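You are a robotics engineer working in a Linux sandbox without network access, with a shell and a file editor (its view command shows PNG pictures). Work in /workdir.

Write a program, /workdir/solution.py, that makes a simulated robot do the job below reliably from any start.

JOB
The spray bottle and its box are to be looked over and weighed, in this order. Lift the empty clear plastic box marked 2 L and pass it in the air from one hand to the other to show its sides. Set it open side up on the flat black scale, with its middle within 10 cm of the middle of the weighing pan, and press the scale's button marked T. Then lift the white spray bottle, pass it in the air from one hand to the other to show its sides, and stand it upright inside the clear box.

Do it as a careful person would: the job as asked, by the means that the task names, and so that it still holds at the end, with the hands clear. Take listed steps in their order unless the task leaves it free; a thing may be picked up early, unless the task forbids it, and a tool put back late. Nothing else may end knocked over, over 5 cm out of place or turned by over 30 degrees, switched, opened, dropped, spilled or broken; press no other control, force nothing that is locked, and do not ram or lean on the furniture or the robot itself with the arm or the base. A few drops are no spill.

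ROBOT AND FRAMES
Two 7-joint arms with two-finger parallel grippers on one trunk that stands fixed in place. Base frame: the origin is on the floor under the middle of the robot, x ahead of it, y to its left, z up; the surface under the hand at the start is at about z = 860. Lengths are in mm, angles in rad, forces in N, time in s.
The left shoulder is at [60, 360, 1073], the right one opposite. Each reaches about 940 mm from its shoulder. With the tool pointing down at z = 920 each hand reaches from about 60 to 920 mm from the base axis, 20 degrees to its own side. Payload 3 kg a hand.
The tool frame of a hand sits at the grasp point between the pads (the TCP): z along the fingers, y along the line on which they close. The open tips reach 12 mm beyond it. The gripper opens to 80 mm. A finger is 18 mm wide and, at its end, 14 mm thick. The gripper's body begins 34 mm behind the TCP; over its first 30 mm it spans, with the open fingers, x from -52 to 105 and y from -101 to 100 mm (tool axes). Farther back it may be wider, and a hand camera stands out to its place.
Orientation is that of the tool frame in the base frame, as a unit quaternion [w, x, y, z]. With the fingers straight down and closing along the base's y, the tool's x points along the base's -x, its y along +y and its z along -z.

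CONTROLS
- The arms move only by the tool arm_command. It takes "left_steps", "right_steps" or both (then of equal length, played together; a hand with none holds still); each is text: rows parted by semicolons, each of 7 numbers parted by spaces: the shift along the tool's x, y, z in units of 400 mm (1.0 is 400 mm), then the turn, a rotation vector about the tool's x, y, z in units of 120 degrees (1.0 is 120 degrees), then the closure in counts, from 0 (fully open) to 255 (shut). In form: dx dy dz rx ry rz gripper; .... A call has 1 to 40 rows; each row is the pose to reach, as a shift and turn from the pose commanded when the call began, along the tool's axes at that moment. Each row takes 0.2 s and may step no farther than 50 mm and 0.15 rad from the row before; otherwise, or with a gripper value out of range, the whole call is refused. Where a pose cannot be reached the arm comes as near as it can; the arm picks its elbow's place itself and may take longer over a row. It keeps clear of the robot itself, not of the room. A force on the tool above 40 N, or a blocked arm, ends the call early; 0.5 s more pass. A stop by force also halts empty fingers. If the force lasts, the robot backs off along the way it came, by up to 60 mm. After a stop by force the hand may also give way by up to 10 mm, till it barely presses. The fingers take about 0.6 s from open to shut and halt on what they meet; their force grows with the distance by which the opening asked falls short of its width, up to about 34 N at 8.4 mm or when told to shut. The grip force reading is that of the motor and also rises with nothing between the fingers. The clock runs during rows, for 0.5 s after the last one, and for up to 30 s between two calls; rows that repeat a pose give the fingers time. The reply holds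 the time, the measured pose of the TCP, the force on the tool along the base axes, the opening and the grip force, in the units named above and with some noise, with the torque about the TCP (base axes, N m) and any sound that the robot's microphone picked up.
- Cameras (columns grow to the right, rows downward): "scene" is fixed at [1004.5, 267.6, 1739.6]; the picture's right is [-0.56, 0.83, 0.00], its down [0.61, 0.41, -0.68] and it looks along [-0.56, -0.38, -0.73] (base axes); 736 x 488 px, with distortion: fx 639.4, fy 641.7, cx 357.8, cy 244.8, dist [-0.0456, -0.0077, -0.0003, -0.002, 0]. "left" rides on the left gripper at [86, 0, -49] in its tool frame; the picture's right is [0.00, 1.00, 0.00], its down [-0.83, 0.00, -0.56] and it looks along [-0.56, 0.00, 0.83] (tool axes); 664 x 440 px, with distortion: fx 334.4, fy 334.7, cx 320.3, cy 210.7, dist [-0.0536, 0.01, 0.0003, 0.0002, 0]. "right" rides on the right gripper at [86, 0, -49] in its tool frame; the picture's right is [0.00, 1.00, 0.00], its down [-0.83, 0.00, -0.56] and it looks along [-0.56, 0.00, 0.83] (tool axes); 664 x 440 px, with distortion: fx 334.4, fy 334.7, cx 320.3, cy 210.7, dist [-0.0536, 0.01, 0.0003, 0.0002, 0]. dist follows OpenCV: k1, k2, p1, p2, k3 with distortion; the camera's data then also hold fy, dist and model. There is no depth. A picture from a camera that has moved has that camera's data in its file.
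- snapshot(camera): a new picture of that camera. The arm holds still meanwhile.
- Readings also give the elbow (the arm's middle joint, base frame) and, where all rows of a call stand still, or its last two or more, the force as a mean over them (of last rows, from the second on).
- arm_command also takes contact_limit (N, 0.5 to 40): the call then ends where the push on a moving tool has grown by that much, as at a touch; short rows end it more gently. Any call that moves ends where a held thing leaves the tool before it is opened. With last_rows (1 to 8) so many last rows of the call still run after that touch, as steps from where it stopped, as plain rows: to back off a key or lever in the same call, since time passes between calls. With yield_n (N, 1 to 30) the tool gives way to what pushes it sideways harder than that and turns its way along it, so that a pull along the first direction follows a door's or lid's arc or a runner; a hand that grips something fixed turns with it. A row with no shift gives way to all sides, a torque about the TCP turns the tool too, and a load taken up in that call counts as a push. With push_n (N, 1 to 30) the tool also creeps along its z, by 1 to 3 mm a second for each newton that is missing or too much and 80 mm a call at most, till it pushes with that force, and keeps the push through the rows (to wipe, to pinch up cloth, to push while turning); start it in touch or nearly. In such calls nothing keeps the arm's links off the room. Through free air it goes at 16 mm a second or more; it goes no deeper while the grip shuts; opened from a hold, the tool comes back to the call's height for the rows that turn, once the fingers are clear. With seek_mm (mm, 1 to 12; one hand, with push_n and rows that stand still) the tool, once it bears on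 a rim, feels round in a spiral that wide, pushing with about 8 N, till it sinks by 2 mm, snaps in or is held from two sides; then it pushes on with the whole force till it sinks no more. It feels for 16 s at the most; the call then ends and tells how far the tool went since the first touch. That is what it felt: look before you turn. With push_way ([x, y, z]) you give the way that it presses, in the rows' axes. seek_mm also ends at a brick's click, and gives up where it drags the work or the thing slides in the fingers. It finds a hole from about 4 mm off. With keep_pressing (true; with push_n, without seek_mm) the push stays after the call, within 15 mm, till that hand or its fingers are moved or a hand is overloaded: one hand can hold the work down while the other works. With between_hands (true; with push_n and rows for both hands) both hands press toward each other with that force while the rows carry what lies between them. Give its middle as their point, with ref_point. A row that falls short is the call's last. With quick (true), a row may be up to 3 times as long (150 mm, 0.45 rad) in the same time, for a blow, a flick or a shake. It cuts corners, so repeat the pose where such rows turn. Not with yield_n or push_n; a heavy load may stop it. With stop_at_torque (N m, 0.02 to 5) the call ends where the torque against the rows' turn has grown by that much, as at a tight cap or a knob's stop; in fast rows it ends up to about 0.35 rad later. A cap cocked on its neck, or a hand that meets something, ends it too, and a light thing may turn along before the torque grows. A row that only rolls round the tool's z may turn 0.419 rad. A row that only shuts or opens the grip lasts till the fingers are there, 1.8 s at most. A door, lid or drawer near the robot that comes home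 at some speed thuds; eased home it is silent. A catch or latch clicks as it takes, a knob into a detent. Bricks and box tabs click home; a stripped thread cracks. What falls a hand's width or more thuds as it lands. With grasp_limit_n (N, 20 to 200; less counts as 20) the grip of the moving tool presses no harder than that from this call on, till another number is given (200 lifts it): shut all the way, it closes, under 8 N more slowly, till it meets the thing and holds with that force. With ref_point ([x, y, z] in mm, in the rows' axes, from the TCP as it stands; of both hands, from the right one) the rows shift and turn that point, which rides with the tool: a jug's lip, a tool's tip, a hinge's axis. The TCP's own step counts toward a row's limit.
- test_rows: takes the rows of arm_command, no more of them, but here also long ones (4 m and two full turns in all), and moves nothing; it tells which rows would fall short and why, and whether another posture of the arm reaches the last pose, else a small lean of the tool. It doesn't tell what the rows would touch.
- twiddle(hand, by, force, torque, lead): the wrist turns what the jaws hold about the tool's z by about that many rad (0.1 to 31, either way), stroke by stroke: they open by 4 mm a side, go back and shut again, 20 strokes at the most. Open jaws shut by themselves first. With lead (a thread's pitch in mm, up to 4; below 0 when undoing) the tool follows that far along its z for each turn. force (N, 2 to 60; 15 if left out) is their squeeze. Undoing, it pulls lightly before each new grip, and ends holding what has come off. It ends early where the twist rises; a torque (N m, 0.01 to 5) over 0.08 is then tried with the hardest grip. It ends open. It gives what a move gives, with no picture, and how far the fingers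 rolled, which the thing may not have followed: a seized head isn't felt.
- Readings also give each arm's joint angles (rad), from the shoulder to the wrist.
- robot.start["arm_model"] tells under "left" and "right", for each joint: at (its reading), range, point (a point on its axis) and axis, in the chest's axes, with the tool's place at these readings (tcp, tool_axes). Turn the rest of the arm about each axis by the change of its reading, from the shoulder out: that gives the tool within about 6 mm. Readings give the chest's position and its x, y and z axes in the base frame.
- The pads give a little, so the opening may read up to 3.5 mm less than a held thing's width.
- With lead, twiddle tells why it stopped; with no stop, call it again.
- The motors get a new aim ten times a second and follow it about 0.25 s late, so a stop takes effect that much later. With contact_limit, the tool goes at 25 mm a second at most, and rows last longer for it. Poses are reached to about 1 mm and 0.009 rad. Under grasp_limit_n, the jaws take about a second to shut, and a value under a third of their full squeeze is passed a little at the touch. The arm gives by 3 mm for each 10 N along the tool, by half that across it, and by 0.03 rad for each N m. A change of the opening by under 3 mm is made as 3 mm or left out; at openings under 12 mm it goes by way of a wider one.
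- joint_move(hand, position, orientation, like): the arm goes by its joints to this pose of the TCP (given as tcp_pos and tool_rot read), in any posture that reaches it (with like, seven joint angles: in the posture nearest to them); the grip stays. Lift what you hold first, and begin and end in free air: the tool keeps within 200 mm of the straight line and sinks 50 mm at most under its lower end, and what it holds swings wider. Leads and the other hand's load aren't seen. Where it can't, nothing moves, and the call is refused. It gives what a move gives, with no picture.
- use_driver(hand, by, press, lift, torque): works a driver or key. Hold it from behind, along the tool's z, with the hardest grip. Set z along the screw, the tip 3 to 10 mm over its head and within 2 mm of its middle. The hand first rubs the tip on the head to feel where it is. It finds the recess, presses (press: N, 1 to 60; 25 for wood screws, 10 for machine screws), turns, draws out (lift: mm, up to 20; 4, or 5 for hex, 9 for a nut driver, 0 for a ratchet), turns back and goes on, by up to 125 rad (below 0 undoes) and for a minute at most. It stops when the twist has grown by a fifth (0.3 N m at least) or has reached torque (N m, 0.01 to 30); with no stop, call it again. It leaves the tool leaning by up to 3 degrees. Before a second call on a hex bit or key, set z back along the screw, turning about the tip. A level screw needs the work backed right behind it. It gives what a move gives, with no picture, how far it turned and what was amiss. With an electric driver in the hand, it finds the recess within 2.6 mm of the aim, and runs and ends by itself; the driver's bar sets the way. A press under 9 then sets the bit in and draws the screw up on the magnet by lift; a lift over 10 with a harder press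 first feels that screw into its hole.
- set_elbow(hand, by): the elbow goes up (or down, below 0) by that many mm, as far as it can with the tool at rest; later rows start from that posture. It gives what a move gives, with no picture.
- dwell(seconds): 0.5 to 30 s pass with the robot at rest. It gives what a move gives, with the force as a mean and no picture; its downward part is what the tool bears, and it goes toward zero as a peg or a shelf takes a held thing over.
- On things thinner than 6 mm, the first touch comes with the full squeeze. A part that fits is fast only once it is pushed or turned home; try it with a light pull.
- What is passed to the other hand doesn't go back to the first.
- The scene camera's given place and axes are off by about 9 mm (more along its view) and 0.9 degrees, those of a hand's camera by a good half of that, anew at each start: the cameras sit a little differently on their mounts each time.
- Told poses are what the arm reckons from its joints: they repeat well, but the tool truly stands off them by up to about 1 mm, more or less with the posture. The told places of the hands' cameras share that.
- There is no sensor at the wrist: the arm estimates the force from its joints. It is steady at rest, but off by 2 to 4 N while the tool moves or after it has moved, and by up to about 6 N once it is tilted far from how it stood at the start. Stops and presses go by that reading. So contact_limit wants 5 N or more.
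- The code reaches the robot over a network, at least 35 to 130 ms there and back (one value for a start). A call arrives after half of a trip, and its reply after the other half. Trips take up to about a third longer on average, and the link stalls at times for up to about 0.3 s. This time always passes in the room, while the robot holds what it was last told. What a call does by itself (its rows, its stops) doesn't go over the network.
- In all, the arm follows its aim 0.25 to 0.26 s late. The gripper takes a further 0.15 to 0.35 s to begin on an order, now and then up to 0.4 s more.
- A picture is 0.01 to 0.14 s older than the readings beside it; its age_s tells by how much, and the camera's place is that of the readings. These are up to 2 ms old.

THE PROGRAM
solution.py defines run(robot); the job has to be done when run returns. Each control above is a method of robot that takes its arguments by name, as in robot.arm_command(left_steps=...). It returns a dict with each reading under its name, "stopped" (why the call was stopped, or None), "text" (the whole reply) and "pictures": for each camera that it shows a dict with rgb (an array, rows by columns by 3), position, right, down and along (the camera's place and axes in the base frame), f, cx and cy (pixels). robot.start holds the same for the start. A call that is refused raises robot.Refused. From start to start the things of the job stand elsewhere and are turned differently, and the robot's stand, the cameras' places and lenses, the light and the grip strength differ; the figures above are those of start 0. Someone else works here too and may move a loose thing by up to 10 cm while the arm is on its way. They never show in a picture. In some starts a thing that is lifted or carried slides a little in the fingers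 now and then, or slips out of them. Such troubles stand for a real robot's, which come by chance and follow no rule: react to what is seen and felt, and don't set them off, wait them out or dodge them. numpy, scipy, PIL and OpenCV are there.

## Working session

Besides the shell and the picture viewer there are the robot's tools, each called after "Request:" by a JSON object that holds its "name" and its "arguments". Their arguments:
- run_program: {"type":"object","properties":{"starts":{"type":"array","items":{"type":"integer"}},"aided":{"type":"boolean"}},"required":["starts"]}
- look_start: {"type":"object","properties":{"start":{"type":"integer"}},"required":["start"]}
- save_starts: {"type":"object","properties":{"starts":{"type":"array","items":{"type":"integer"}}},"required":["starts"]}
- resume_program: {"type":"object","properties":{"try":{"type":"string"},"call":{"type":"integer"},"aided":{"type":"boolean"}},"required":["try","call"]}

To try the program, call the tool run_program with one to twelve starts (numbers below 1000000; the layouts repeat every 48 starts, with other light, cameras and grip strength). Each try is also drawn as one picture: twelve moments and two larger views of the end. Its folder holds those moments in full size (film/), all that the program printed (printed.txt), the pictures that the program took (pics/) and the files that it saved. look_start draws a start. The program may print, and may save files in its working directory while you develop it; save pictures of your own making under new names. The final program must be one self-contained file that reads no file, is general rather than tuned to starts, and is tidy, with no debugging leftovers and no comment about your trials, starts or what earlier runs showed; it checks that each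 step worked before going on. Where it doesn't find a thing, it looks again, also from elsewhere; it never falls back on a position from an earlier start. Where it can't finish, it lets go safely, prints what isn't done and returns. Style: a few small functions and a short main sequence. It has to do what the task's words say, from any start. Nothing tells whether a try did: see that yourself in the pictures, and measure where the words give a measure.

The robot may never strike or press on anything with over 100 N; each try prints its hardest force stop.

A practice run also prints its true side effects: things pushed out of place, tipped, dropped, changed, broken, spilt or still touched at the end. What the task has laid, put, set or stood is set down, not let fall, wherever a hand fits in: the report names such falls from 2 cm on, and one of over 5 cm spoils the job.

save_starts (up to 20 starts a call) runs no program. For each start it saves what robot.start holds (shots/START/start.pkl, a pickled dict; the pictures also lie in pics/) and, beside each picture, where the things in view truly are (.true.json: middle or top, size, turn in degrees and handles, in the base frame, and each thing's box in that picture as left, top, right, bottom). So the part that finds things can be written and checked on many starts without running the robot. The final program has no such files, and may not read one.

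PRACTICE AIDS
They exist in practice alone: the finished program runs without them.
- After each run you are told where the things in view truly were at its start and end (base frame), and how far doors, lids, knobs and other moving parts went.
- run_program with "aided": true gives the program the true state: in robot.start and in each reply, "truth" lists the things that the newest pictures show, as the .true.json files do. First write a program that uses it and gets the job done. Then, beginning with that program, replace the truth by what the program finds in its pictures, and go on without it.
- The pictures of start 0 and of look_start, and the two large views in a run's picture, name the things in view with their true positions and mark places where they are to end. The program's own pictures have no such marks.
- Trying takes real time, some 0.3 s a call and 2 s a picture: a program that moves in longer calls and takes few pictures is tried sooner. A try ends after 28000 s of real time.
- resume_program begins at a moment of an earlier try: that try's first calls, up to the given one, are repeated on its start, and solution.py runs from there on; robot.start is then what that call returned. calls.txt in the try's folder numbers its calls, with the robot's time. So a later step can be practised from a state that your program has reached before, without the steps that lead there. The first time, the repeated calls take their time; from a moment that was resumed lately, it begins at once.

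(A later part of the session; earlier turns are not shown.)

Request:
{"name": "run_program", "arguments": {"starts": [49,50,53,55,57,58,59,60,61,62,64,65], "aided": true}}

```text
start 49: the program ran to its end; ended at 221 s after 103 calls; force stops 0; side effects: none; picture: runs/015_start49/film.png
truly, at the start (base frame, mm): finished parts box middle [492.0, 172.0, 901.0], turned 65.0 degrees; bench scale pan top [783.0, -100.0, 878.0], turned -90.0 degrees; bench scale tare button middle [679.0, -155.0, 879.0], slid to -0.0 (shut 0.0, open 2.0); spray bottle middle [559.0, -164.0, 995.0], turned -78.0 degrees; tray top [492.0, 172.0, 864.0], turned 65.0 degrees; spray bottle trigger middle [552.0, -128.0, 1085.0], turned to -0.0 degrees (shut 0.0, open 20.0); printed peg middle [670.0, 205.0, 875.0], turned -90.0 degrees; index card middle [680.0, 335.0, 861.0], turned -94.0 degrees; thick printed peg middle [655.0, 155.0, 875.0], turned -90.0 degrees; filament scrap middle [683.0, -228.0, 861.0], turned -60.0 degrees; printed base plate middle [785.0, 315.0, 866.0], turned -86.0 degrees; printed hook middle [751.0, 171.0, 864.0], turned -65.0 degrees; printer file button middle [752.0, -394.0, 889.0], slid to -0.0 (shut 0.0, open 2.0); printer heat button middle [752.0, -426.0, 889.0], slid to -0.0 (shut 0.0, open 2.0); printed hook middle [681.0, 84.0, 864.0], turned -140.0 degrees; index card middle [685.0, 485.0, 861.0], turned -87.0 degrees
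truly, at the end (base frame, mm): finished parts box middle [788.0, -67.0, 919.0], turned 126.0 degrees; bench scale tare button middle [679.0, -155.0, 879.0], slid to -0.0 (shut 0.0, open 2.0); spray bottle middle [777.0, -55.0, 1017.0], turned 135.0 degrees; tray top [788.0, -67.0, 882.0], turned 126.0 degrees
truly, parts that move: bench scale tare button slides from 0 (shut) to 2 (open) mm: -0 at the start, -0 to 1.5 on the way, -0 at the end; spray bottle trigger turns from 0 (shut) to 20 (open) degrees: -0 at the start, -0 to -0 on the way, -0 at the end; printer file button slides from 0 (shut) to 2 (open) mm: -0 at the start, -0 to -0 on the way, -0 at the end; printer heat button slides from 0 (shut) to 2 (open) mm: -0 at the start, -0 to -0 on the way, -0 at the end; printer print button slides from 0 (shut) to 2 (open) mm: -0 at the start, -0 to -0 on the way, -0 at the end; print head slides from 0 (shut) to 100 (open) mm: 90 at the start, 90 to 90 on the way, 90 at the end; printer power switch turns from -11 (shut) to 11 (open) degrees: -11 at the start, -11 to -11 on the way, -11 at the end; print bed slides from -32 (shut) to 32 (open) mm: 0 at the start, 0 to 0 on the way, 0 at the end

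start 50: the program ran to its end; ended at 218 s after 101 calls; force stops 0; side effects: none; picture: runs/015_start50/film.png
truly, at the start (base frame, mm): finished parts box middle [521.0, 216.0, 901.0], turned 85.0 degrees; bench scale pan top [783.0, -150.0, 878.0], turned -90.0 degrees; bench scale tare button middle [679.0, -205.0, 879.0], slid to -0.0 (shut 0.0, open 2.0); spray bottle middle [492.0, -66.0, 995.0], turned -33.0 degrees; tray top [521.0, 216.0, 864.0], turned 85.0 degrees; spray bottle trigger middle [461.0, -46.0, 1085.0], turned to -0.0 degrees (shut 0.0, open 20.0); printed peg middle [670.0, 155.0, 875.0], turned -90.0 degrees; thick printed peg middle [655.0, 105.0, 875.0], turned -90.0 degrees; index card middle [680.0, 285.0, 861.0], turned -94.0 degrees; filament scrap middle [683.0, -278.0, 861.0], turned -60.0 degrees; printed hook middle [681.0, 34.0, 864.0], turned -140.0 degrees; printed hook middle [751.0, 121.0, 864.0], turned -65.0 degrees; printed base plate middle [785.0, 265.0, 866.0], turned -86.0 degrees; printed test cube middle [760.0, 15.0, 870.0], turned -75.0 degrees; bench scale middle [765.0, -150.0, 869.0], turned -90.0 degrees; index card middle [685.0, 435.0, 861.0], turned -87.0 degrees
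truly, at the end (base frame, mm): finished parts box middle [791.0, -121.0, 919.0], turned 126.0 degrees; bench scale pan top [783.0, -150.0, 878.0], turned -90.0 degrees; bench scale tare button middle [679.0, -205.0, 879.0], slid to -0.0 (shut 0.0, open 2.0); spray bottle middle [782.0, -104.0, 1017.0], turned 135.0 degrees; tray top [791.0, -121.0, 882.0], turned 126.0 degrees
truly, parts that move: bench scale tare button slides from 0 (shut) to 2 (open) mm: -0 at the start, -0 to 1.5 on the way, -0 at the end; spray bottle trigger turns from 0 (shut) to 20 (open) degrees: -0 at the start, -0 to -0 on the way, -0 at the end; printer file button slides from 0 (shut) to 2 (open) mm: -0 at the start, -0 to -0 on the way, -0 at the end; printer heat button slides from 0 (shut) to 2 (open) mm: -0 at the start, -0 to -0 on the way, -0 at the end; print head slides from 0 (shut) to 100 (open) mm: 90 at the start, 90 to 90 on the way, 90 at the end; printer spool turns from 0 (shut) to 360 (open) degrees: -0 at the start, -0 to -0 on the way, -0 at the end; printer power switch turns from -11 (shut) to 11 (open) degrees: -11 at the start, -11 to -11 on the way, -11 at the end; printer print button slides from 0 (shut) to 2 (open) mm: -0 at the start, -0 to -0 on the way, -0 at the end

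start 53: the program ran to its end; ended at 224 s after 106 calls; force stops 0; side effects: none; picture: runs/015_start53/film.png
truly, at the start (base frame, mm): finished parts box middle [475.0, 127.0, 901.0], turned -63.0 degrees; bench scale pan top [783.0, -150.0, 878.0], turned -90.0 degrees; bench scale tare button middle [679.0, -205.0, 879.0], slid to -0.0 (shut 0.0, open 2.0); spray bottle middle [529.0, -299.0, 995.0], turned -92.0 degrees; tray top [475.0, 127.0, 864.0], turned -63.0 degrees; spray bottle trigger middle [531.0, -262.0, 1085.0], turned to -0.0 degrees (shut 0.0, open 20.0); printed peg middle [670.0, 155.0, 875.0], turned -90.0 degrees; thick printed peg middle [655.0, 105.0, 875.0], turned -90.0 degrees; index card middle [680.0, 285.0, 861.0], turned -94.0 degrees; printed hook middle [751.0, 121.0, 864.0], turned -65.0 degrees; printed base plate middle [785.0, 265.0, 866.0], turned -86.0 degrees; printed hook middle [681.0, 34.0, 864.0], turned -140.0 degrees; printed test cube middle [760.0, 15.0, 870.0], turned -75.0 degrees; filament scrap middle [683.0, -278.0, 861.0], turned -60.0 degrees; index card middle [685.0, 435.0, 861.0], turned -87.0 degrees; printer file button middle [752.0, -444.0, 889.0], slid to -0.0 (shut 0.0, open 2.0)
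truly, at the end (base frame, mm): finished parts box middle [792.0, -123.0, 919.0], turned -55.0 degrees; bench scale pan top [783.0, -150.0, 878.0], turned -90.0 degrees; bench scale tare button middle [679.0, -205.0, 879.0], slid to -0.0 (shut 0.0, open 2.0); spray bottle middle [781.0, -108.0, 1017.0], turned 133.0 degrees; tray top [792.0, -123.0, 882.0], turned -55.0 degrees
truly, parts that move: bench scale tare button slides from 0 (shut) to 2 (open) mm: -0 at the start, -0 to 1.5 on the way, -0 at the end; spray bottle trigger turns from 0 (shut) to 20 (open) degrees: -0 at the start, -0 to -0 on the way, -0 at the end; printer file button slides from 0 (shut) to 2 (open) mm: -0 at the start, -0 to -0 on the way, -0 at the end; print head slides from 0 (shut) to 100 (open) mm: 90 at the start, 90 to 90 on the way, 90 at the end; printer heat button slides from 0 (shut) to 2 (open) mm: -0 at the start, -0 to -0 on the way, -0 at the end; printer print button slides from 0 (shut) to 2 (open) mm: -0 at the start, -0 to -0 on the way, -0 at the end; printer spool turns from 0 (shut) to 360 (open) degrees: -0 at the start, -0 to -0 on the way, -0 at the end; printer power switch turns from -11 (shut) to 11 (open) degrees: -11 at the start, -11 to -11 on the way, -11 at the end

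start 55: the program ran to its end; ended at 217 s after 100 calls; force stops 0; side effects: none; picture: runs/015_start55/film.png
truly, at the start (base frame, mm): finished parts box middle [442.0, 250.0, 901.0], turned -13.0 degrees; bench scale pan top [733.0, -150.0, 878.0], turned -90.0 degrees; bench scale tare button middle [629.0, -205.0, 879.0], slid to -0.0 (shut 0.0, open 2.0); spray bottle middle [564.0, -312.0, 995.0], turned -82.0 degrees; tray top [442.0, 250.0, 864.0], turned -13.0 degrees; spray bottle trigger middle [559.0, -275.0, 1085.0], turned to -0.0 degrees (shut 0.0, open 20.0); print head middle [841.0, -451.0, 1080.0], slid to 90.0 (shut 0.0, open 100.0); printer spool middle [908.0, -450.0, 1138.0], turned to -0.0 degrees (shut 0.0, open 360.0); printer file button middle [702.0, -444.0, 889.0], slid to -0.0 (shut 0.0, open 2.0); printed peg middle [620.0, 155.0, 875.0], turned -90.0 degrees; filament scrap middle [633.0, -278.0, 861.0], turned -60.0 degrees; thick printed peg middle [605.0, 105.0, 875.0], turned -90.0 degrees; printer heat button middle [702.0, -476.0, 889.0], slid to -0.0 (shut 0.0, open 2.0); printed hook middle [701.0, 121.0, 864.0], turned -65.0 degrees; print bed middle [820.0, -450.0, 933.0], slid to 0.0 (shut -32.0, open 32.0); printer print button middle [702.0, -508.0, 889.0], slid to -0.0 (shut 0.0, open 2.0)
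truly, at the end (base frame, mm): finished parts box middle [738.0, -119.0, 919.0], turned 125.0 degrees; bench scale pan top [733.0, -150.0, 878.0], turned -90.0 degrees; bench scale tare button middle [629.0, -205.0, 879.0], slid to -0.0 (shut 0.0, open 2.0); spray bottle middle [730.0, -106.0, 1017.0], turned 134.0 degrees; tray top [738.0, -119.0, 882.0], turned 125.0 degrees; spray bottle trigger middle [756.0, -132.0, 1107.0], turned to -0.0 degrees (shut 0.0, open 20.0)
truly, parts that move: bench scale tare button slides from 0 (shut) to 2 (open) mm: -0 at the start, -0 to 1.5 on the way, -0 at the end; spray bottle trigger turns from 0 (shut) to 20 (open) degrees: -0 at the start, -0 to -0 on the way, -0 at the end; print head slides from 0 (shut) to 100 (open) mm: 90 at the start, 90 to 90 on the way, 90 at the end; printer spool turns from 0 (shut) to 360 (open) degrees: -0 at the start, -0 to -0 on the way, -0 at the end; printer file button slides from 0 (shut) to 2 (open) mm: -0 at the start, -0 to -0 on the way, -0 at the end; printer heat button slides from 0 (shut) to 2 (open) mm: -0 at the start, -0 to -0 on the way, -0 at the end; print bed slides from -32 (shut) to 32 (open) mm: 0 at the start, 0 to 0 on the way, 0 at the end; printer print button slides from 0 (shut) to 2 (open) mm: -0 at the start, -0 to -0 on the way, -0 at the end

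start 57: the program ran to its end; ended at 715 s after 358 calls; force stops 0; side effects: none; picture: runs/015_start57/film.png
truly, at the start (base frame, mm): finished parts box middle [545.0, 81.0, 901.0], turned 71.0 degrees; bench scale pan top [833.0, -150.0, 878.0], turned -90.0 degrees; bench scale tare button middle [729.0, -205.0, 879.0], slid to -0.0 (shut 0.0, open 2.0); spray bottle middle [459.0, -155.0, 995.0], turned -70.0 degrees; tray top [545.0, 81.0, 864.0], turned 71.0 degrees; spray bottle trigger middle [446.0, -120.0, 1085.0], turned to -0.0 degrees (shut 0.0, open 20.0); printed peg middle [720.0, 155.0, 875.0], turned -90.0 degrees; thick printed peg middle [705.0, 105.0, 875.0], turned -90.0 degrees; index card middle [730.0, 285.0, 861.0], turned -94.0 degrees; printed hook middle [801.0, 121.0, 864.0], turned -65.0 degrees; printed hook middle [731.0, 34.0, 864.0], turned -140.0 degrees; printed base plate middle [835.0, 265.0, 866.0], turned -86.0 degrees; print head middle [941.0, -451.0, 1080.0], slid to 90.0 (shut 0.0, open 100.0); printed test cube middle [810.0, 15.0, 870.0], turned -75.0 degrees; filament scrap middle [733.0, -278.0, 861.0], turned -60.0 degrees; index card middle [735.0, 435.0, 861.0], turned -87.0 degrees
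truly, at the end (base frame, mm): finished parts box middle [545.0, 81.0, 901.0], turned 71.0 degrees; bench scale pan top [833.0, -150.0, 878.0], turned -90.0 degrees; bench scale tare button middle [729.0, -205.0, 879.0], slid to -0.0 (shut 0.0, open 2.0); spray bottle middle [571.0, -552.0, 995.0], turned 70.0 degrees; tray top [545.0, 81.0, 864.0], turned 71.0 degrees; spray bottle trigger middle [558.0, -587.0, 1085.0], turned to -0.0 degrees (shut 0.0, open 20.0)
truly, parts that move: bench scale tare button slides from 0 (shut) to 2 (open) mm: -0 at the start, -0 to -0 on the way, -0 at the end; spray bottle trigger turns from 0 (shut) to 20 (open) degrees: -0 at the start, -0 to -0 on the way, -0 at the end; print head slides from 0 (shut) to 100 (open) mm: 90 at the start, 90 to 90 on the way, 90 at the end; printer file button slides from 0 (shut) to 2 (open) mm: -0 at the start, -0 to -0 on the way, -0 at the end; printer spool turns from 0 (shut) to 360 (open) degrees: -0 at the start, -0 to -0 on the way, -0 at the end; printer heat button slides from 0 (shut) to 2 (open) mm: -0 at the start, -0 to -0 on the way, -0 at the end; printer print button slides from 0 (shut) to 2 (open) mm: -0 at the start, -0 to -0 on the way, -0 at the end; printer power switch turns from -11 (shut) to 11 (open) degrees: -11 at the start, -11 to -11 on the way, -11 at the end

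start 58: the program ran to its end; ended at 208 s after 100 calls; force stops 0; side effects: none; picture: runs/015_start58/film.png
truly, at the start (base frame, mm): finished parts box middle [430.0, 308.0, 901.0], turned 56.0 degrees; bench scale pan top [733.0, -150.0, 878.0], turned -90.0 degrees; bench scale tare button middle [629.0, -205.0, 879.0], slid to -0.0 (shut 0.0, open 2.0); spray bottle middle [419.0, -247.0, 995.0], turned -2.0 degrees; tray top [430.0, 308.0, 864.0], turned 56.0 degrees; spray bottle trigger middle [383.0, -246.0, 1085.0], turned to -0.0 degrees (shut 0.0, open 20.0); filament scrap middle [633.0, -278.0, 861.0], turned -60.0 degrees; print head middle [841.0, -452.0, 1080.0], slid to 90.0 (shut 0.0, open 100.0); index card middle [630.0, 285.0, 861.0], turned -94.0 degrees; printed peg middle [620.0, 155.0, 875.0], turned -90.0 degrees; bench scale middle [715.0, -150.0, 869.0], turned -90.0 degrees; printer file button middle [702.0, -444.0, 889.0], slid to -0.0 (shut 0.0, open 2.0); printed base plate middle [735.0, 265.0, 866.0], turned -86.0 degrees; thick printed peg middle [605.0, 105.0, 875.0], turned -90.0 degrees; printer heat button middle [702.0, -476.0, 889.0], slid to -0.0 (shut 0.0, open 2.0); index card middle [635.0, 435.0, 861.0], turned -87.0 degrees
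truly, at the end (base frame, mm): finished parts box middle [741.0, -120.0, 919.0], turned 125.0 degrees; bench scale pan top [733.0, -150.0, 878.0], turned -90.0 degrees; bench scale tare button middle [629.0, -205.0, 879.0], slid to -0.0 (shut 0.0, open 2.0); spray bottle middle [735.0, -104.0, 1017.0], turned 134.0 degrees; tray top [741.0, -120.0, 882.0], turned 125.0 degrees; spray bottle trigger middle [761.0, -130.0, 1107.0], turned to -0.0 degrees (shut 0.0, open 20.0)
truly, parts that move: bench scale tare button slides from 0 (shut) to 2 (open) mm: -0 at the start, -0 to 1.5 on the way, -0 at the end; spray bottle trigger turns from 0 (shut) to 20 (open) degrees: -0 at the start, -0 to -0 on the way, -0 at the end; print head slides from 0 (shut) to 100 (open) mm: 90 at the start, 90 to 90 on the way, 90 at the end; printer file button slides from 0 (shut) to 2 (open) mm: -0 at the start, -0 to -0 on the way, -0 at the end; printer heat button slides from 0 (shut) to 2 (open) mm: -0 at the start, -0 to -0 on the way, -0 at the end; printer spool turns from 0 (shut) to 360 (open) degrees: -0 at the start, -0 to -0 on the way, -0 at the end; printer print button slides from 0 (shut) to 2 (open) mm: -0 at the start, -0 to -0 on the way, -0 at the end; printer power switch turns from -11 (shut) to 11 (open) degrees: -11 at the start, -11 to -11 on the way, -11 at the end

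start 59: the program ran to its end; ended at 138 s after 75 calls; force stops 0; side effects: none; picture: runs/015_start59/film.png
truly, at the start (base frame, mm): finished parts box middle [508.0, 112.0, 901.0], turned -89.0 degrees; bench scale pan top [833.0, -150.0, 878.0], turned -90.0 degrees; bench scale tare button middle [729.0, -205.0, 879.0], slid to -0.0 (shut 0.0, open 2.0); spray bottle middle [524.0, -309.0, 995.0], turned 41.0 degrees; tray top [508.0, 112.0, 864.0], turned -89.0 degrees; spray bottle trigger middle [496.0, -333.0, 1085.0], turned to -0.0 degrees (shut 0.0, open 20.0); thick printed peg middle [705.0, 105.0, 875.0], turned -90.0 degrees; printed peg middle [720.0, 155.0, 875.0], turned -90.0 degrees; printed hook middle [731.0, 34.0, 864.0], turned -140.0 degrees; filament scrap middle [733.0, -278.0, 861.0], turned -60.0 degrees; index card middle [730.0, 285.0, 861.0], turned -94.0 degrees; printed hook middle [801.0, 121.0, 864.0], turned -65.0 degrees; printed test cube middle [810.0, 15.0, 870.0], turned -75.0 degrees
truly, at the end (base frame, mm): finished parts box middle [508.0, 112.0, 901.0], turned -89.0 degrees; bench scale pan top [833.0, -150.0, 878.0], turned -90.0 degrees; bench scale tare button middle [729.0, -205.0, 879.0], slid to -0.0 (shut 0.0, open 2.0); spray bottle middle [541.0, -85.0, 995.0], turned 90.0 degrees; tray top [508.0, 112.0, 864.0], turned -89.0 degrees; spray bottle trigger middle [542.0, -122.0, 1085.0], turned to -0.0 degrees (shut 0.0, open 20.0)
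truly, parts that move: bench scale tare button slides from 0 (shut) to 2 (open) mm: -0 at the start, -0 to -0 on the way, -0 at the end; spray bottle trigger turns from 0 (shut) to 20 (open) degrees: -0 at the start, -0 to -0 on the way, -0 at the end; printer file button slides from 0 (shut) to 2 (open) mm: -0 at the start, -0 to -0 on the way, -0 at the end; printer heat button slides from 0 (shut) to 2 (open) mm: -0 at the start, -0 to -0 on the way, -0 at the end; printer print button slides from 0 (shut) to 2 (open) mm: -0 at the start, -0 to -0 on the way, -0 at the end; print head slides from 0 (shut) to 100 (open) mm: 90 at the start, 90 to 90 on the way, 90 at the end; printer power switch turns from -11 (shut) to 11 (open) degrees: -11 at the start, -11 to -11 on the way, -11 at the end; print bed slides from -32 (shut) to 32 (open) mm: 0 at the start, 0 to 0 on the way, 0 at the end

start 60: the program ran to its end; ended at 213 s after 101 calls; force stops 0; side effects: none; picture: runs/015_start60/film.png
truly, at the start (base frame, mm): finished parts box middle [554.0, 184.0, 901.0], turned -112.0 degrees; bench scale pan top [833.0, -150.0, 878.0], turned -90.0 degrees; bench scale tare button middle [729.0, -205.0, 879.0], slid to -0.0 (shut 0.0, open 2.0); spray bottle middle [573.0, -151.0, 995.0], turned 130.0 degrees; tray top [554.0, 184.0, 864.0], turned -112.0 degrees; spray bottle trigger middle [596.0, -179.0, 1085.0], turned to -0.0 degrees (shut 0.0, open 20.0); printed peg middle [720.0, 155.0, 875.0], turned -90.0 degrees; thick printed peg middle [705.0, 105.0, 875.0], turned -90.0 degrees; index card middle [730.0, 285.0, 861.0], turned -94.0 degrees; printed hook middle [801.0, 121.0, 864.0], turned -65.0 degrees; printed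 hook middle [731.0, 34.0, 864.0], turned -140.0 degrees; printed base plate middle [835.0, 265.0, 866.0], turned -86.0 degrees; filament scrap middle [733.0, -278.0, 861.0], turned -60.0 degrees; printed test cube middle [810.0, 15.0, 870.0], turned -75.0 degrees; index card middle [735.0, 435.0, 861.0], turned -87.0 degrees
truly, at the end (base frame, mm): finished parts box middle [839.0, -119.0, 919.0], turned -54.0 degrees; bench scale pan top [833.0, -150.0, 878.0], turned -90.0 degrees; bench scale tare button middle [729.0, -205.0, 879.0], slid to -0.0 (shut 0.0, open 2.0); spray bottle middle [831.0, -104.0, 1017.0], turned 135.0 degrees; tray top [839.0, -119.0, 882.0], turned -54.0 degrees
truly, parts that move: bench scale tare button slides from 0 (shut) to 2 (open) mm: -0 at the start, -0 to 2 on the way, -0 at the end; spray bottle trigger turns from 0 (shut) to 20 (open) degrees: -0 at the start, -0 to -0 on the way, -0 at the end; printer power switch turns from -11 (shut) to 11 (open) degrees: -11 at the start, -11 to -11 on the way, -11 at the end; print head slides from 0 (shut) to 100 (open) mm: 90 at the start, 90 to 90 on the way, 90 at the end; print bed slides from -32 (shut) to 32 (open) mm: 0 at the start, 0 to 0 on the way, 0 at the end; printer spool turns from 0 (shut) to 360 (open) degrees: -0 at the start, -0 to -0 on the way, -0 at the end; printer carriage slides from -55 (shut) to 30 (open) mm: 0 at the start, 0 to 0 on the way, 0 at the end; printer print button slides from 0 (shut) to 2 (open) mm: -0 at the start, -0 to -0 on the way, -0 at the end

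start 61: the program ran to its end; ended at 216 s after 101 calls; force stops 0; side effects: none; picture: runs/015_start61/film.png
truly, at the start (base frame, mm): finished parts box middle [500.0, 298.0, 901.0], turned 110.0 degrees; bench scale pan top [783.0, -150.0, 878.0], turned -90.0 degrees; bench scale tare button middle [679.0, -205.0, 879.0], slid to -0.0 (shut 0.0, open 2.0); spray bottle middle [508.0, -255.0, 995.0], turned -113.0 degrees; tray top [500.0, 298.0, 864.0], turned 110.0 degrees; spray bottle trigger middle [522.0, -221.0, 1085.0], turned to -0.0 degrees (shut 0.0, open 20.0); printed peg middle [670.0, 155.0, 875.0], turned -90.0 degrees; index card middle [680.0, 285.0, 861.0], turned -94.0 degrees; thick printed peg middle [655.0, 105.0, 875.0], turned -90.0 degrees; printed base plate middle [785.0, 265.0, 866.0], turned -86.0 degrees; printed hook middle [751.0, 121.0, 864.0], turned -65.0 degrees; index card middle [685.0, 435.0, 861.0], turned -87.0 degrees; printed hook middle [681.0, 34.0, 864.0], turned -140.0 degrees; filament scrap middle [683.0, -278.0, 861.0], turned -60.0 degrees; printed test cube middle [760.0, 15.0, 870.0], turned -75.0 degrees; index card middle [790.0, 430.0, 861.0], turned -97.0 degrees
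truly, at the end (base frame, mm): finished parts box middle [789.0, -119.0, 919.0], turned 125.0 degrees; bench scale pan top [783.0, -150.0, 878.0], turned -90.0 degrees; bench scale tare button middle [679.0, -205.0, 879.0], slid to -0.0 (shut 0.0, open 2.0); spray bottle middle [780.0, -107.0, 1017.0], turned 134.0 degrees; tray top [789.0, -119.0, 882.0], turned 125.0 degrees
truly, parts that move: bench scale tare button slides from 0 (shut) to 2 (open) mm: -0 at the start, -0 to 1.4 on the way, -0 at the end; spray bottle trigger turns from 0 (shut) to 20 (open) degrees: -0 at the start, -0 to -0 on the way, -0 at the end; print head slides from 0 (shut) to 100 (open) mm: 90 at the start, 90 to 90 on the way, 90 at the end; printer file button slides from 0 (shut) to 2 (open) mm: -0 at the start, -0 to -0 on the way, -0 at the end; printer heat button slides from 0 (shut) to 2 (open) mm: -0 at the start, -0 to -0 on the way, -0 at the end; printer spool turns from 0 (shut) to 360 (open) degrees: -0 at the start, -0 to -0 on the way, -0 at the end; print bed slides from -32 (shut) to 32 (open) mm: 0 at the start, 0 to 0 on the way, 0 at the end; printer carriage slides from -55 (shut) to 30 (open) mm: 0 at the start, 0 to 0 on the way, 0 at the end

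start 62: the program ran to its end; ended at 211 s after 101 calls; force stops 0; side effects: none; picture: runs/015_start62/film.png
truly, at the start (base frame, mm): finished parts box middle [444.0, 173.0, 901.0], turned -97.0 degrees; bench scale pan top [733.0, -150.0, 878.0], turned -90.0 degrees; bench scale tare button middle [629.0, -205.0, 879.0], slid to -0.0 (shut 0.0, open 2.0); spray bottle middle [378.0, -206.0, 995.0], turned 87.0 degrees; tray top [444.0, 173.0, 864.0], turned -97.0 degrees; spray bottle trigger middle [376.0, -243.0, 1085.0], turned to -0.0 degrees (shut 0.0, open 20.0); printed peg middle [620.0, 155.0, 875.0], turned -90.0 degrees; filament scrap middle [633.0, -278.0, 861.0], turned -60.0 degrees; print head middle [841.0, -451.0, 1080.0], slid to 90.0 (shut 0.0, open 100.0); thick printed peg middle [605.0, 105.0, 875.0], turned -90.0 degrees; index card middle [630.0, 285.0, 861.0], turned -94.0 degrees; printed hook middle [701.0, 121.0, 864.0], turned -65.0 degrees; bench scale middle [715.0, -150.0, 869.0], turned -90.0 degrees; printer file button middle [702.0, -444.0, 889.0], slid to -0.0 (shut 0.0, open 2.0); printed hook middle [631.0, 34.0, 864.0], turned -140.0 degrees; printer spool middle [908.0, -450.0, 1138.0], turned to -0.0 degrees (shut 0.0, open 360.0)
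truly, at the end (base frame, mm): finished parts box middle [738.0, -120.0, 919.0], turned -54.0 degrees; bench scale pan top [733.0, -150.0, 878.0], turned -90.0 degrees; bench scale tare button middle [629.0, -205.0, 879.0], slid to -0.0 (shut 0.0, open 2.0); spray bottle middle [726.0, -107.0, 1017.0], turned 134.0 degrees; tray top [738.0, -120.0, 882.0], turned -54.0 degrees; spray bottle trigger middle [752.0, -133.0, 1107.0], turned to -0.0 degrees (shut 0.0, open 20.0)
truly, parts that move: bench scale tare button slides from 0 (shut) to 2 (open) mm: -0 at the start, -0 to 1.2 on the way, -0 at the end; spray bottle trigger turns from 0 (shut) to 20 (open) degrees: -0 at the start, -0 to -0 on the way, -0 at the end; print head slides from 0 (shut) to 100 (open) mm: 90 at the start, 90 to 90 on the way, 90 at the end; printer file button slides from 0 (shut) to 2 (open) mm: -0 at the start, -0 to -0 on the way, -0 at the end; printer spool turns from 0 (shut) to 360 (open) degrees: -0 at the start, -0 to -0 on the way, -0 at the end; printer heat button slides from 0 (shut) to 2 (open) mm: -0 at the start, -0 to -0 on the way, -0 at the end; print bed slides from -32 (shut) to 32 (open) mm: 0 at the start, 0 to 0 on the way, 0 at the end; printer print button slides from 0 (shut) to 2 (open) mm: -0 at the start, -0 to -0 on the way, -0 at the end

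start 64: the program ran to its end; ended at 216 s after 100 calls; force stops 0; side effects: none; picture: runs/015_start64/film.png
truly, at the start (base frame, mm): finished parts box middle [447.0, 257.0, 901.0], turned 171.0 degrees; bench scale pan top [733.0, -150.0, 878.0], turned -90.0 degrees; bench scale tare button middle [629.0, -205.0, 879.0], slid to -0.0 (shut 0.0, open 2.0); spray bottle middle [547.0, -109.0, 995.0], turned 85.0 degrees; tray top [447.0, 257.0, 864.0], turned 171.0 degrees; spray bottle trigger middle [543.0, -145.0, 1085.0], turned to -0.0 degrees (shut 0.0, open 20.0); filament scrap middle [633.0, -278.0, 861.0], turned -60.0 degrees; print head middle [841.0, -452.0, 1080.0], slid to 90.0 (shut 0.0, open 100.0); bench scale middle [715.0, -150.0, 869.0], turned -90.0 degrees; printed peg middle [620.0, 155.0, 875.0], turned -90.0 degrees; index card middle [630.0, 285.0, 861.0], turned -94.0 degrees; thick printed peg middle [605.0, 105.0, 875.0], turned -90.0 degrees; printed base plate middle [735.0, 265.0, 866.0], turned -86.0 degrees; printer spool middle [908.0, -450.0, 1138.0], turned to -0.0 degrees (shut 0.0, open 360.0); printed hook middle [701.0, 121.0, 864.0], turned -65.0 degrees; printer file button middle [702.0, -444.0, 889.0], slid to -0.0 (shut 0.0, open 2.0)
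truly, at the end (base frame, mm): finished parts box middle [741.0, -120.0, 919.0], turned -54.0 degrees; bench scale pan top [733.0, -150.0, 878.0], turned -90.0 degrees; bench scale tare button middle [629.0, -205.0, 879.0], slid to -0.0 (shut 0.0, open 2.0); spray bottle middle [732.0, -105.0, 1017.0], turned 135.0 degrees; tray top [741.0, -120.0, 882.0], turned -54.0 degrees; spray bottle trigger middle [757.0, -131.0, 1107.0], turned to -0.0 degrees (shut 0.0, open 20.0)
truly, parts that move: bench scale tare button slides from 0 (shut) to 2 (open) mm: -0 at the start, -0 to 1.1 on the way, -0 at the end; spray bottle trigger turns from 0 (shut) to 20 (open) degrees: -0 at the start, -0 to -0 on the way, -0 at the end; print head slides from 0 (shut) to 100 (open) mm: 90 at the start, 90 to 90 on the way, 90 at the end; printer spool turns from 0 (shut) to 360 (open) degrees: -0 at the start, -0 to -0 on the way, -0 at the end; printer file button slides from 0 (shut) to 2 (open) mm: -0 at the start, -0 to -0 on the way, -0 at the end; printer print button slides from 0 (shut) to 2 (open) mm: -0 at the start, -0 to -0 on the way, -0 at the end; printer heat button slides from 0 (shut) to 2 (open) mm: -0 at the start, -0 to -0 on the way, -0 at the end; print bed slides from -32 (shut) to 32 (open) mm: 0 at the start, 0 to 0 on the way, 0 at the end

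start 65: the program ran to its end; ended at 692 s after 360 calls; force stops 0; side effects: tray was dragged, not carried; picture: runs/015_start65/film.png
truly, at the start (base frame, mm): finished parts box middle [564.0, 198.0, 901.0], turned -102.0 degrees; bench scale pan top [833.0, -150.0, 878.0], turned -90.0 degrees; bench scale tare button middle [729.0, -205.0, 879.0], slid to -0.0 (shut 0.0, open 2.0); spray bottle middle [525.0, -319.0, 995.0], turned -39.0 degrees; tray top [564.0, 198.0, 864.0], turned -102.0 degrees; spray bottle trigger middle [496.0, -296.0, 1085.0], turned to -0.0 degrees (shut 0.0, open 20.0); filament scrap middle [733.0, -278.0, 861.0], turned -60.0 degrees; printer file button middle [802.0, -444.0, 889.0], slid to -0.0 (shut 0.0, open 2.0); printer heat button middle [802.0, -476.0, 889.0], slid to -0.0 (shut 0.0, open 2.0); printer print button middle [802.0, -508.0, 889.0], slid to -0.0 (shut 0.0, open 2.0); print head middle [941.0, -452.0, 1080.0], slid to 90.0 (shut 0.0, open 100.0); printer power switch middle [801.0, -548.0, 888.0], turned to -11.0 degrees (shut -11.0, open 11.0); bench scale middle [815.0, -150.0, 869.0], turned -90.0 degrees; thick printed peg middle [705.0, 105.0, 875.0], turned -90.0 degrees; printed peg middle [720.0, 155.0, 875.0], turned -90.0 degrees; print bed middle [920.0, -450.0, 933.0], slid to 0.0 (shut -32.0, open 32.0)
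truly, at the end (base frame, mm): finished parts box middle [540.0, 102.0, 901.0], turned -102.0 degrees; bench scale pan top [833.0, -150.0, 878.0], turned -90.0 degrees; bench scale tare button middle [729.0, -205.0, 879.0], slid to -0.0 (shut 0.0, open 2.0); spray bottle middle [574.0, -554.0, 995.0], turned 70.0 degrees; tray top [540.0, 102.0, 864.0], turned -102.0 degrees; spray bottle trigger middle [561.0, -589.0, 1085.0], turned to -0.0 degrees (shut 0.0, open 20.0)
truly, parts that move: bench scale tare button slides from 0 (shut) to 2 (open) mm: -0 at the start, -0 to -0 on the way, -0 at the end; spray bottle trigger turns from 0 (shut) to 20 (open) degrees: -0 at the start, -0 to -0 on the way, -0 at the end; printer file button slides from 0 (shut) to 2 (open) mm: -0 at the start, -0 to -0 on the way, -0 at the end; printer heat button slides from 0 (shut) to 2 (open) mm: -0 at the start, -0 to -0 on the way, -0 at the end; printer print button slides from 0 (shut) to 2 (open) mm: -0 at the start, -0 to -0 on the way, -0 at the end; print head slides from 0 (shut) to 100 (open) mm: 90 at the start, 90 to 90 on the way, 90 at the end; printer power switch turns from -11 (shut) to 11 (open) degrees: -11 at the start, -11 to -11 on the way, -11 at the end; print bed slides from -32 (shut) to 32 (open) mm: 0 at the start, 0 to 0 on the way, 0 at the end
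```

```bash
cd /workdir; for s in 57 65; do echo == $s; sed -n '/STEP pass_box/,$p' runs/015_start$s/printed.txt | grep -E "FIT|DETECT|Trouble" | cut -c1-190 | head -12; done; echo == 59; cat runs/015_start59/printed.txt | cut -c1-210 | sed -n 10,36p;  tail -12 runs/015_start59/printed.txt | cut -c1-200
```

```text
== 57
FIT v12 box (544 80 860 y71 t0.0) -> (543 83 860 y71 t0.0) q0.57/0.45 true [545.0, 81.0, 901.0] y71.0 t0 ERR [-2.2  1.7  0. ]
FIT v13 box (543 83 860 y71 t0.0) -> (555 86 860 y81 t0.0) q0.21/0.13 true [545.0, 81.0, 901.0] y71.0 t0 ERR [10.4  4.7  0. ]
DETECT v13 box None ['0.21/0.13', '0.20/0.14', '0.14/0.09', '0.11/0.08', '0.18/0.18', '0.18/0.15', '0.17/0.12', '0.21/0.09', '0.10/0.07'] true [545.0, 81.0, 901.0] y71.0 t0
DETECT v14 box (544 81 860 y72 t0.0) ['0.64/0.64', '0.24/0.24', '0.26/0.20', '0.21/0.19', '0.36/0.36', '0.36/0.36', '0.28/0.28', '0.14/0.14'] true [545.0, 81.0, 901.0] y71.0 t0
FIT v15 box (544 81 860 y72 t0.0) -> (543 83 860 y70 t0.0) q0.58/0.41 true [545.0, 81.0, 901.0] y71.0 t0 ERR [-2.5  1.7  0. ]
FIT v16 box (543 83 860 y70 t0.0) -> (556 83 860 y82 t0.0) q0.20/0.12 true [545.0, 81.0, 901.0] y71.0 t0 ERR [10.7  2.2  0. ]
DETECT v16 box None ['0.20/0.12', '0.12/0.08', '0.20/0.15', '0.11/0.10', '0.19/0.06', '0.17/0.13', '0.16/0.14', '0.16/0.11', '0.21/0.10'] true [545.0, 81.0, 901.0] y71.0 t0
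DETECT v17 box (544 81 860 y72 t0.0) ['0.64/0.64', '0.18/0.18', '0.20/0.20', '0.31/0.31', '0.36/0.35', '0.35/0.35', '0.29/0.29', '0.10/0.10'] true [545.0, 81.0, 901.0] y71.0 t0
FIT v18 box (544 81 860 y72 t0.0) -> (543 83 860 y71 t0.0) q0.58/0.46 true [545.0, 81.0, 901.0] y71.0 t0 ERR [-2.3  1.7  0. ]
FIT v19 box (543 83 860 y71 t0.0) -> (555 84 860 y81 t0.0) q0.22/0.14 true [545.0, 81.0, 901.0] y71.0 t0 ERR [ 9.9  3.5 -0. ]
DETECT v19 box None ['0.22/0.14', '0.20/0.15', '0.14/0.10', '0.18/0.18', '0.09/0.07', '0.19/0.13', '0.17/0.14', '0.19/0.09', '0.17/0.13'] true [545.0, 81.0, 901.0] y71.0 t0
DETECT v20 box (544 81 860 y72 t0.0) ['0.64/0.64', '0.22/0.22', '0.21/0.20', '0.19/0.19', '0.35/0.35', '0.36/0.36', '0.29/0.29', '0.31/0.31'] true [545.0, 81.0, 901.0] y71.0 t0
== 65
FIT v12 box (564 197 860 y78 t0.0) -> (562 198 860 y78 t0.0) q0.64/0.39 true [564.0, 198.0, 901.0] y-102.0 t0 ERR [-1.5 -0.1 -0. ]
FIT v13 box (562 198 860 y78 t0.0) -> (562 199 860 y78 t0.0) q0.38/0.17 true [564.0, 198.0, 901.0] y-102.0 t0 ERR [-1.7  0.8 -0. ]
FIT v14 box (562 199 860 y78 t0.0) -> (558 212 860 y82 t0.0) q0.24/0.05 true [540.0, 102.0, 901.0] y-102.0 t0 ERR [ 18.3 110.1  -0. ]
DETECT v14 box None ['0.24/0.05', '0.16/0.04', '0.12/0.03', '0.13/0.06', '0.24/0.05', '0.10/0.01', '0.18/0.03', '0.00/0.00', '0.07/0.01'] true [540.0, 102.0, 901.0] y-102.0 t0
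DETECT v15 box (540 100 860 y79 t0.0) ['0.71/0.71', '0.30/0.30', '0.27/0.27', '0.00/0.00', '0.36/0.36', '0.11/0.11', '0.33/0.15', '0.25/0.25'] true [540.0, 102.0, 901.0] y-102.0 t0
FIT v16 box (540 100 860 y79 t0.0) -> (538 101 860 y78 t0.0) q0.71/0.43 true [540.0, 102.0, 901.0] y-102.0 t0 ERR [-1.9 -0.6  0. ]
FIT v17 box (538 101 860 y78 t0.0) -> (545 101 860 y84 t0.0) q0.28/0.14 true [540.0, 102.0, 901.0] y-102.0 t0 ERR [ 4.9 -1.3  0. ]
DETECT v17 box None ['0.28/0.14', '0.27/0.14', '0.15/0.10', '0.16/0.10', '0.16/0.11', '0.07/0.05', '0.21/0.08', '0.04/0.02', '0.13/0.05'] true [540.0, 102.0, 901.0] y-102.0 t0
DETECT v18 box (539 100 860 y79 t0.0) ['0.68/0.68', '0.34/0.34', '0.27/0.22', '0.30/0.30', '0.37/0.37', '0.35/0.29', '0.24/0.24', '0.26/0.26'] true [540.0, 102.0, 901.0] y-102.0 t0
FIT v19 box (539 100 860 y79 t0.0) -> (539 101 860 y78 t0.0) q0.70/0.43 true [540.0, 102.0, 901.0] y-102.0 t0 ERR [-1.5 -0.9  0. ]
FIT v20 box (539 101 860 y78 t0.0) -> (545 101 860 y85 t0.0) q0.26/0.14 true [540.0, 102.0, 901.0] y-102.0 t0 ERR [ 5.4 -1.   0. ]
DETECT v20 box None ['0.26/0.14', '0.23/0.13', '0.13/0.08', '0.11/0.07', '0.17/0.11', '0.11/0.07', '0.15/0.13', '0.12/0.11', '0.21/0.11'] true [540.0, 102.0, 901.0] y-102.0 t0
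== 59
  l 16.0 [ 560  480 1330] e1/0.2 Fz 1.4 op 80.0 q 0.0 0.1 -0.2 1.2 -0.1 2.0 -0.6  
  r 16.0 [ 560 -480 1330] e0/0.1 Fz 2.0 op 80.0 q -0.1 0.1 -0.1 1.2 -0.1 2.0 -0.6  
CAL [[0.8, 3.1, 3.9, 0.2, 0.2, 0.1], [-0.6, 0.4, 7.3, -0.2, -0.1, 0.2]]
DETECT v7 scale (835 -148 860 y-0 t0.0) ['0.77/0.75', '0.70/0.70', '0.29/0.22', '0.31/0.26'] true [833.0, -150.0, 878.0]
DETECT v7 box (507 111 860 y91 t0.0) ['0.69/0.71', '0.31/0.31', '0.31/0.31', '0.30/0.30'] true [508.0, 112.0, 901.0] y-89.0 t0
DETECT v7 bottle (527 -306 860 y-139 t0.0) ['0.73/0.82', '0.74/0.82', '0.73/0.82', '0.73/0.82'] true [524.0, -309.0, 995.0] y41.0 t0
STEP clear_way
  r 31.1 [ 527 -306 1270] e0/0.2 Fz 1.4 op 80.0 q 0.1 -0.3 0.0 1.9 0.0 1.6 -0.6  
FIT v8 bottle (527 -306 860 y-139 t0.0) -> (528 -306 860 y-140 t0.0) q0.81/0.81 true [524.0, -309.0, 995.0] y41.0 t0 ERR [1.4 1.1 0. ]
  r 32.8 [ 528 -307 1234] e1/0.3 Fz 1.2 op 80.0 q 0.1 -0.3 0.0 2.0 0.0 1.5 -0.6  
FIT v9 bottle (528 -306 860 y-140 t0.0) -> (528 -306 860 y-140 t0.0) q0.83/0.83 true [524.0, -309.0, 995.0] y41.0 t0 ERR [1.6 1.  0. ]
  r 34.8 [ 527 -306 1169] e1/0.3 Fz 2.6 op 80.0 q 0.1 -0.3 0.0 2.1 0.0 1.3 -0.6  
FIT v10 bottle (528 -306 860 y-140 t0.0) -> (528 -306 860 y-140 t0.0) q0.83/0.83 true [524.0, -309.0, 995.0] y41.0 t0 ERR [1.4 0.8 0. ]
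  r 37.9 [ 528 -306 1114] e0/0.3 Fz 1.6 op 80.0 q 0.1 -0.3 0.0 2.2 0.0 1.2 -0.6 14 
  r 40.1 [ 528 -306 1114] e0/0.3 Fz 1.6 op 24.2 q 0.1 -0.3 0.0 2.2 0.0 1.2 -0.6  
  r 42.3 [ 528 -306 1154] e0/0.3 Fz -7.4 op 23.8 q 0.1 -0.3 0.0 2.2 0.0 1.3 -0.6  
  r 45.4 [ 575 -550 1154] e1/0.4 Fz -7.6 op 23.8 q -0.1 -0.0 -0.3 1.9 -0.0 1.3 -1.6  
  r 47.0 [ 574 -548 1139] e1/0.4 Fz -6.1 op 23.8 q -0.1 -0.0 -0.3 1.9 -0.0 1.2 -1.6  
  r 48.7 [ 574 -549 1129] e27/0.4 Fz -2.6 op 23.8 q -0.1 -0.0 -0.3 2.0 -0.0 1.2 -1.6 6 stopped in row 6 (right hand): TOUCH
  r 50.1 [ 574 -549 1129] e27/0.2 Fz -3.7 op 23.8 q -0.1 -0.0 -0.3 2.0 -0.0 1.2 -1.6 9 stopped in row 4 (right hand): TOUCH
  r 52.1 [ 576 -548 1164] e1/0.3 Fz -6.5 op 23.8 q -0.1 -0.0 -0.3 1.9 -0.0 1.3 -1.6  
Trouble while trying to stand the bottle out of the way to the scale: something is in the way under the bottle
  l 54.4 [ 440  369 1299] e1/0.4 Fz 0.0 op 80.0 q 0.1 -0.5 -0.1 2.0 -0.0 1.7 0.0  
STEP clear_way
  r 56.0 [ 577 -547 1164] e1/0.0 Fz -6.3 op 23.8 q -0.1 -0.0 -0.3 1.9 -0.0 1.3 -1.6  
  r 57.6 [ 576 -548 1154] e1/0.3 Fz -5.2 op 23.8 q -0.1 -0.0 -0.3 1.9 -0.0 1.3 -1.6  
  r 59.2 [ 576 -548 1139] e1/0.4 Fz -6.2 op 23.8 q -0.1 -0.0 -0.3 1.9 -0.0 1.2 -1.6  
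  r 116.3 [ 575 -548 1129] e27/0.1 Fz -3.2 op 23.8 q -0.1 -0.0 -0.3 2.0 -0.0 1.2 -1.6 9 stopped in row 4 (right hand): TOUCH
  r 118.3 [ 575 -549 1164] e1/0.1 Fz -7.1 op 23.8 q -0.1 -0.0 -0.3 1.9 -0.0 1.3 -1.6  
Trouble while trying to stand the bottle out of the way to the scale: something is in the way under the bottle
  r 123.1 [ 543  -79 1164] e2/0.3 Fz -8.1 op 23.8 q 0.3 -0.0 0.2 1.8 0.0 1.3 -1.0  
  r 125.8 [ 544  -79 1129] e27/0.2 Fz -4.1 op 23.8 q 0.3 0.0 0.2 1.9 0.0 1.2 -1.1 8 stopped in row 11 (right hand): TOUCH
  r 128.0 [ 544  -80 1128] e1/0.2 Fz 1.3 op 80.0 q 0.3 -0.0 0.2 1.9 0.0 1.2 -1.1  
  r 130.3 [ 543  -80 1248] e1/0.2 Fz 0.0 op 80.0 q 0.3 0.0 0.2 1.6 0.0 1.5 -1.1  
  r 131.7 [ 543  -80 1248] e1/0.2 Fz 0.0 op 80.0 q 0.3 0.0 0.2 1.6 0.0 1.5 -1.1  
  r 134.1 [ 544  -80 1369] e1/0.2 Fz 0.6 op 80.0 q 0.3 0.2 0.2 1.1 -0.0 1.9 -1.0  
  r 138.1 [ 440 -370 1300] e1/0.3 Fz 0.5 op 80.0 q -0.0 -0.5 0.0 2.0 0.0 1.7 -0.0  
Not done: stand the bottle out of the way to the scale; pass the box from the left hand to the right; set the box on the scale; press T; pass the bottle from the right hand to the left; stand the bott
                                                                                                                                                                                                        
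```

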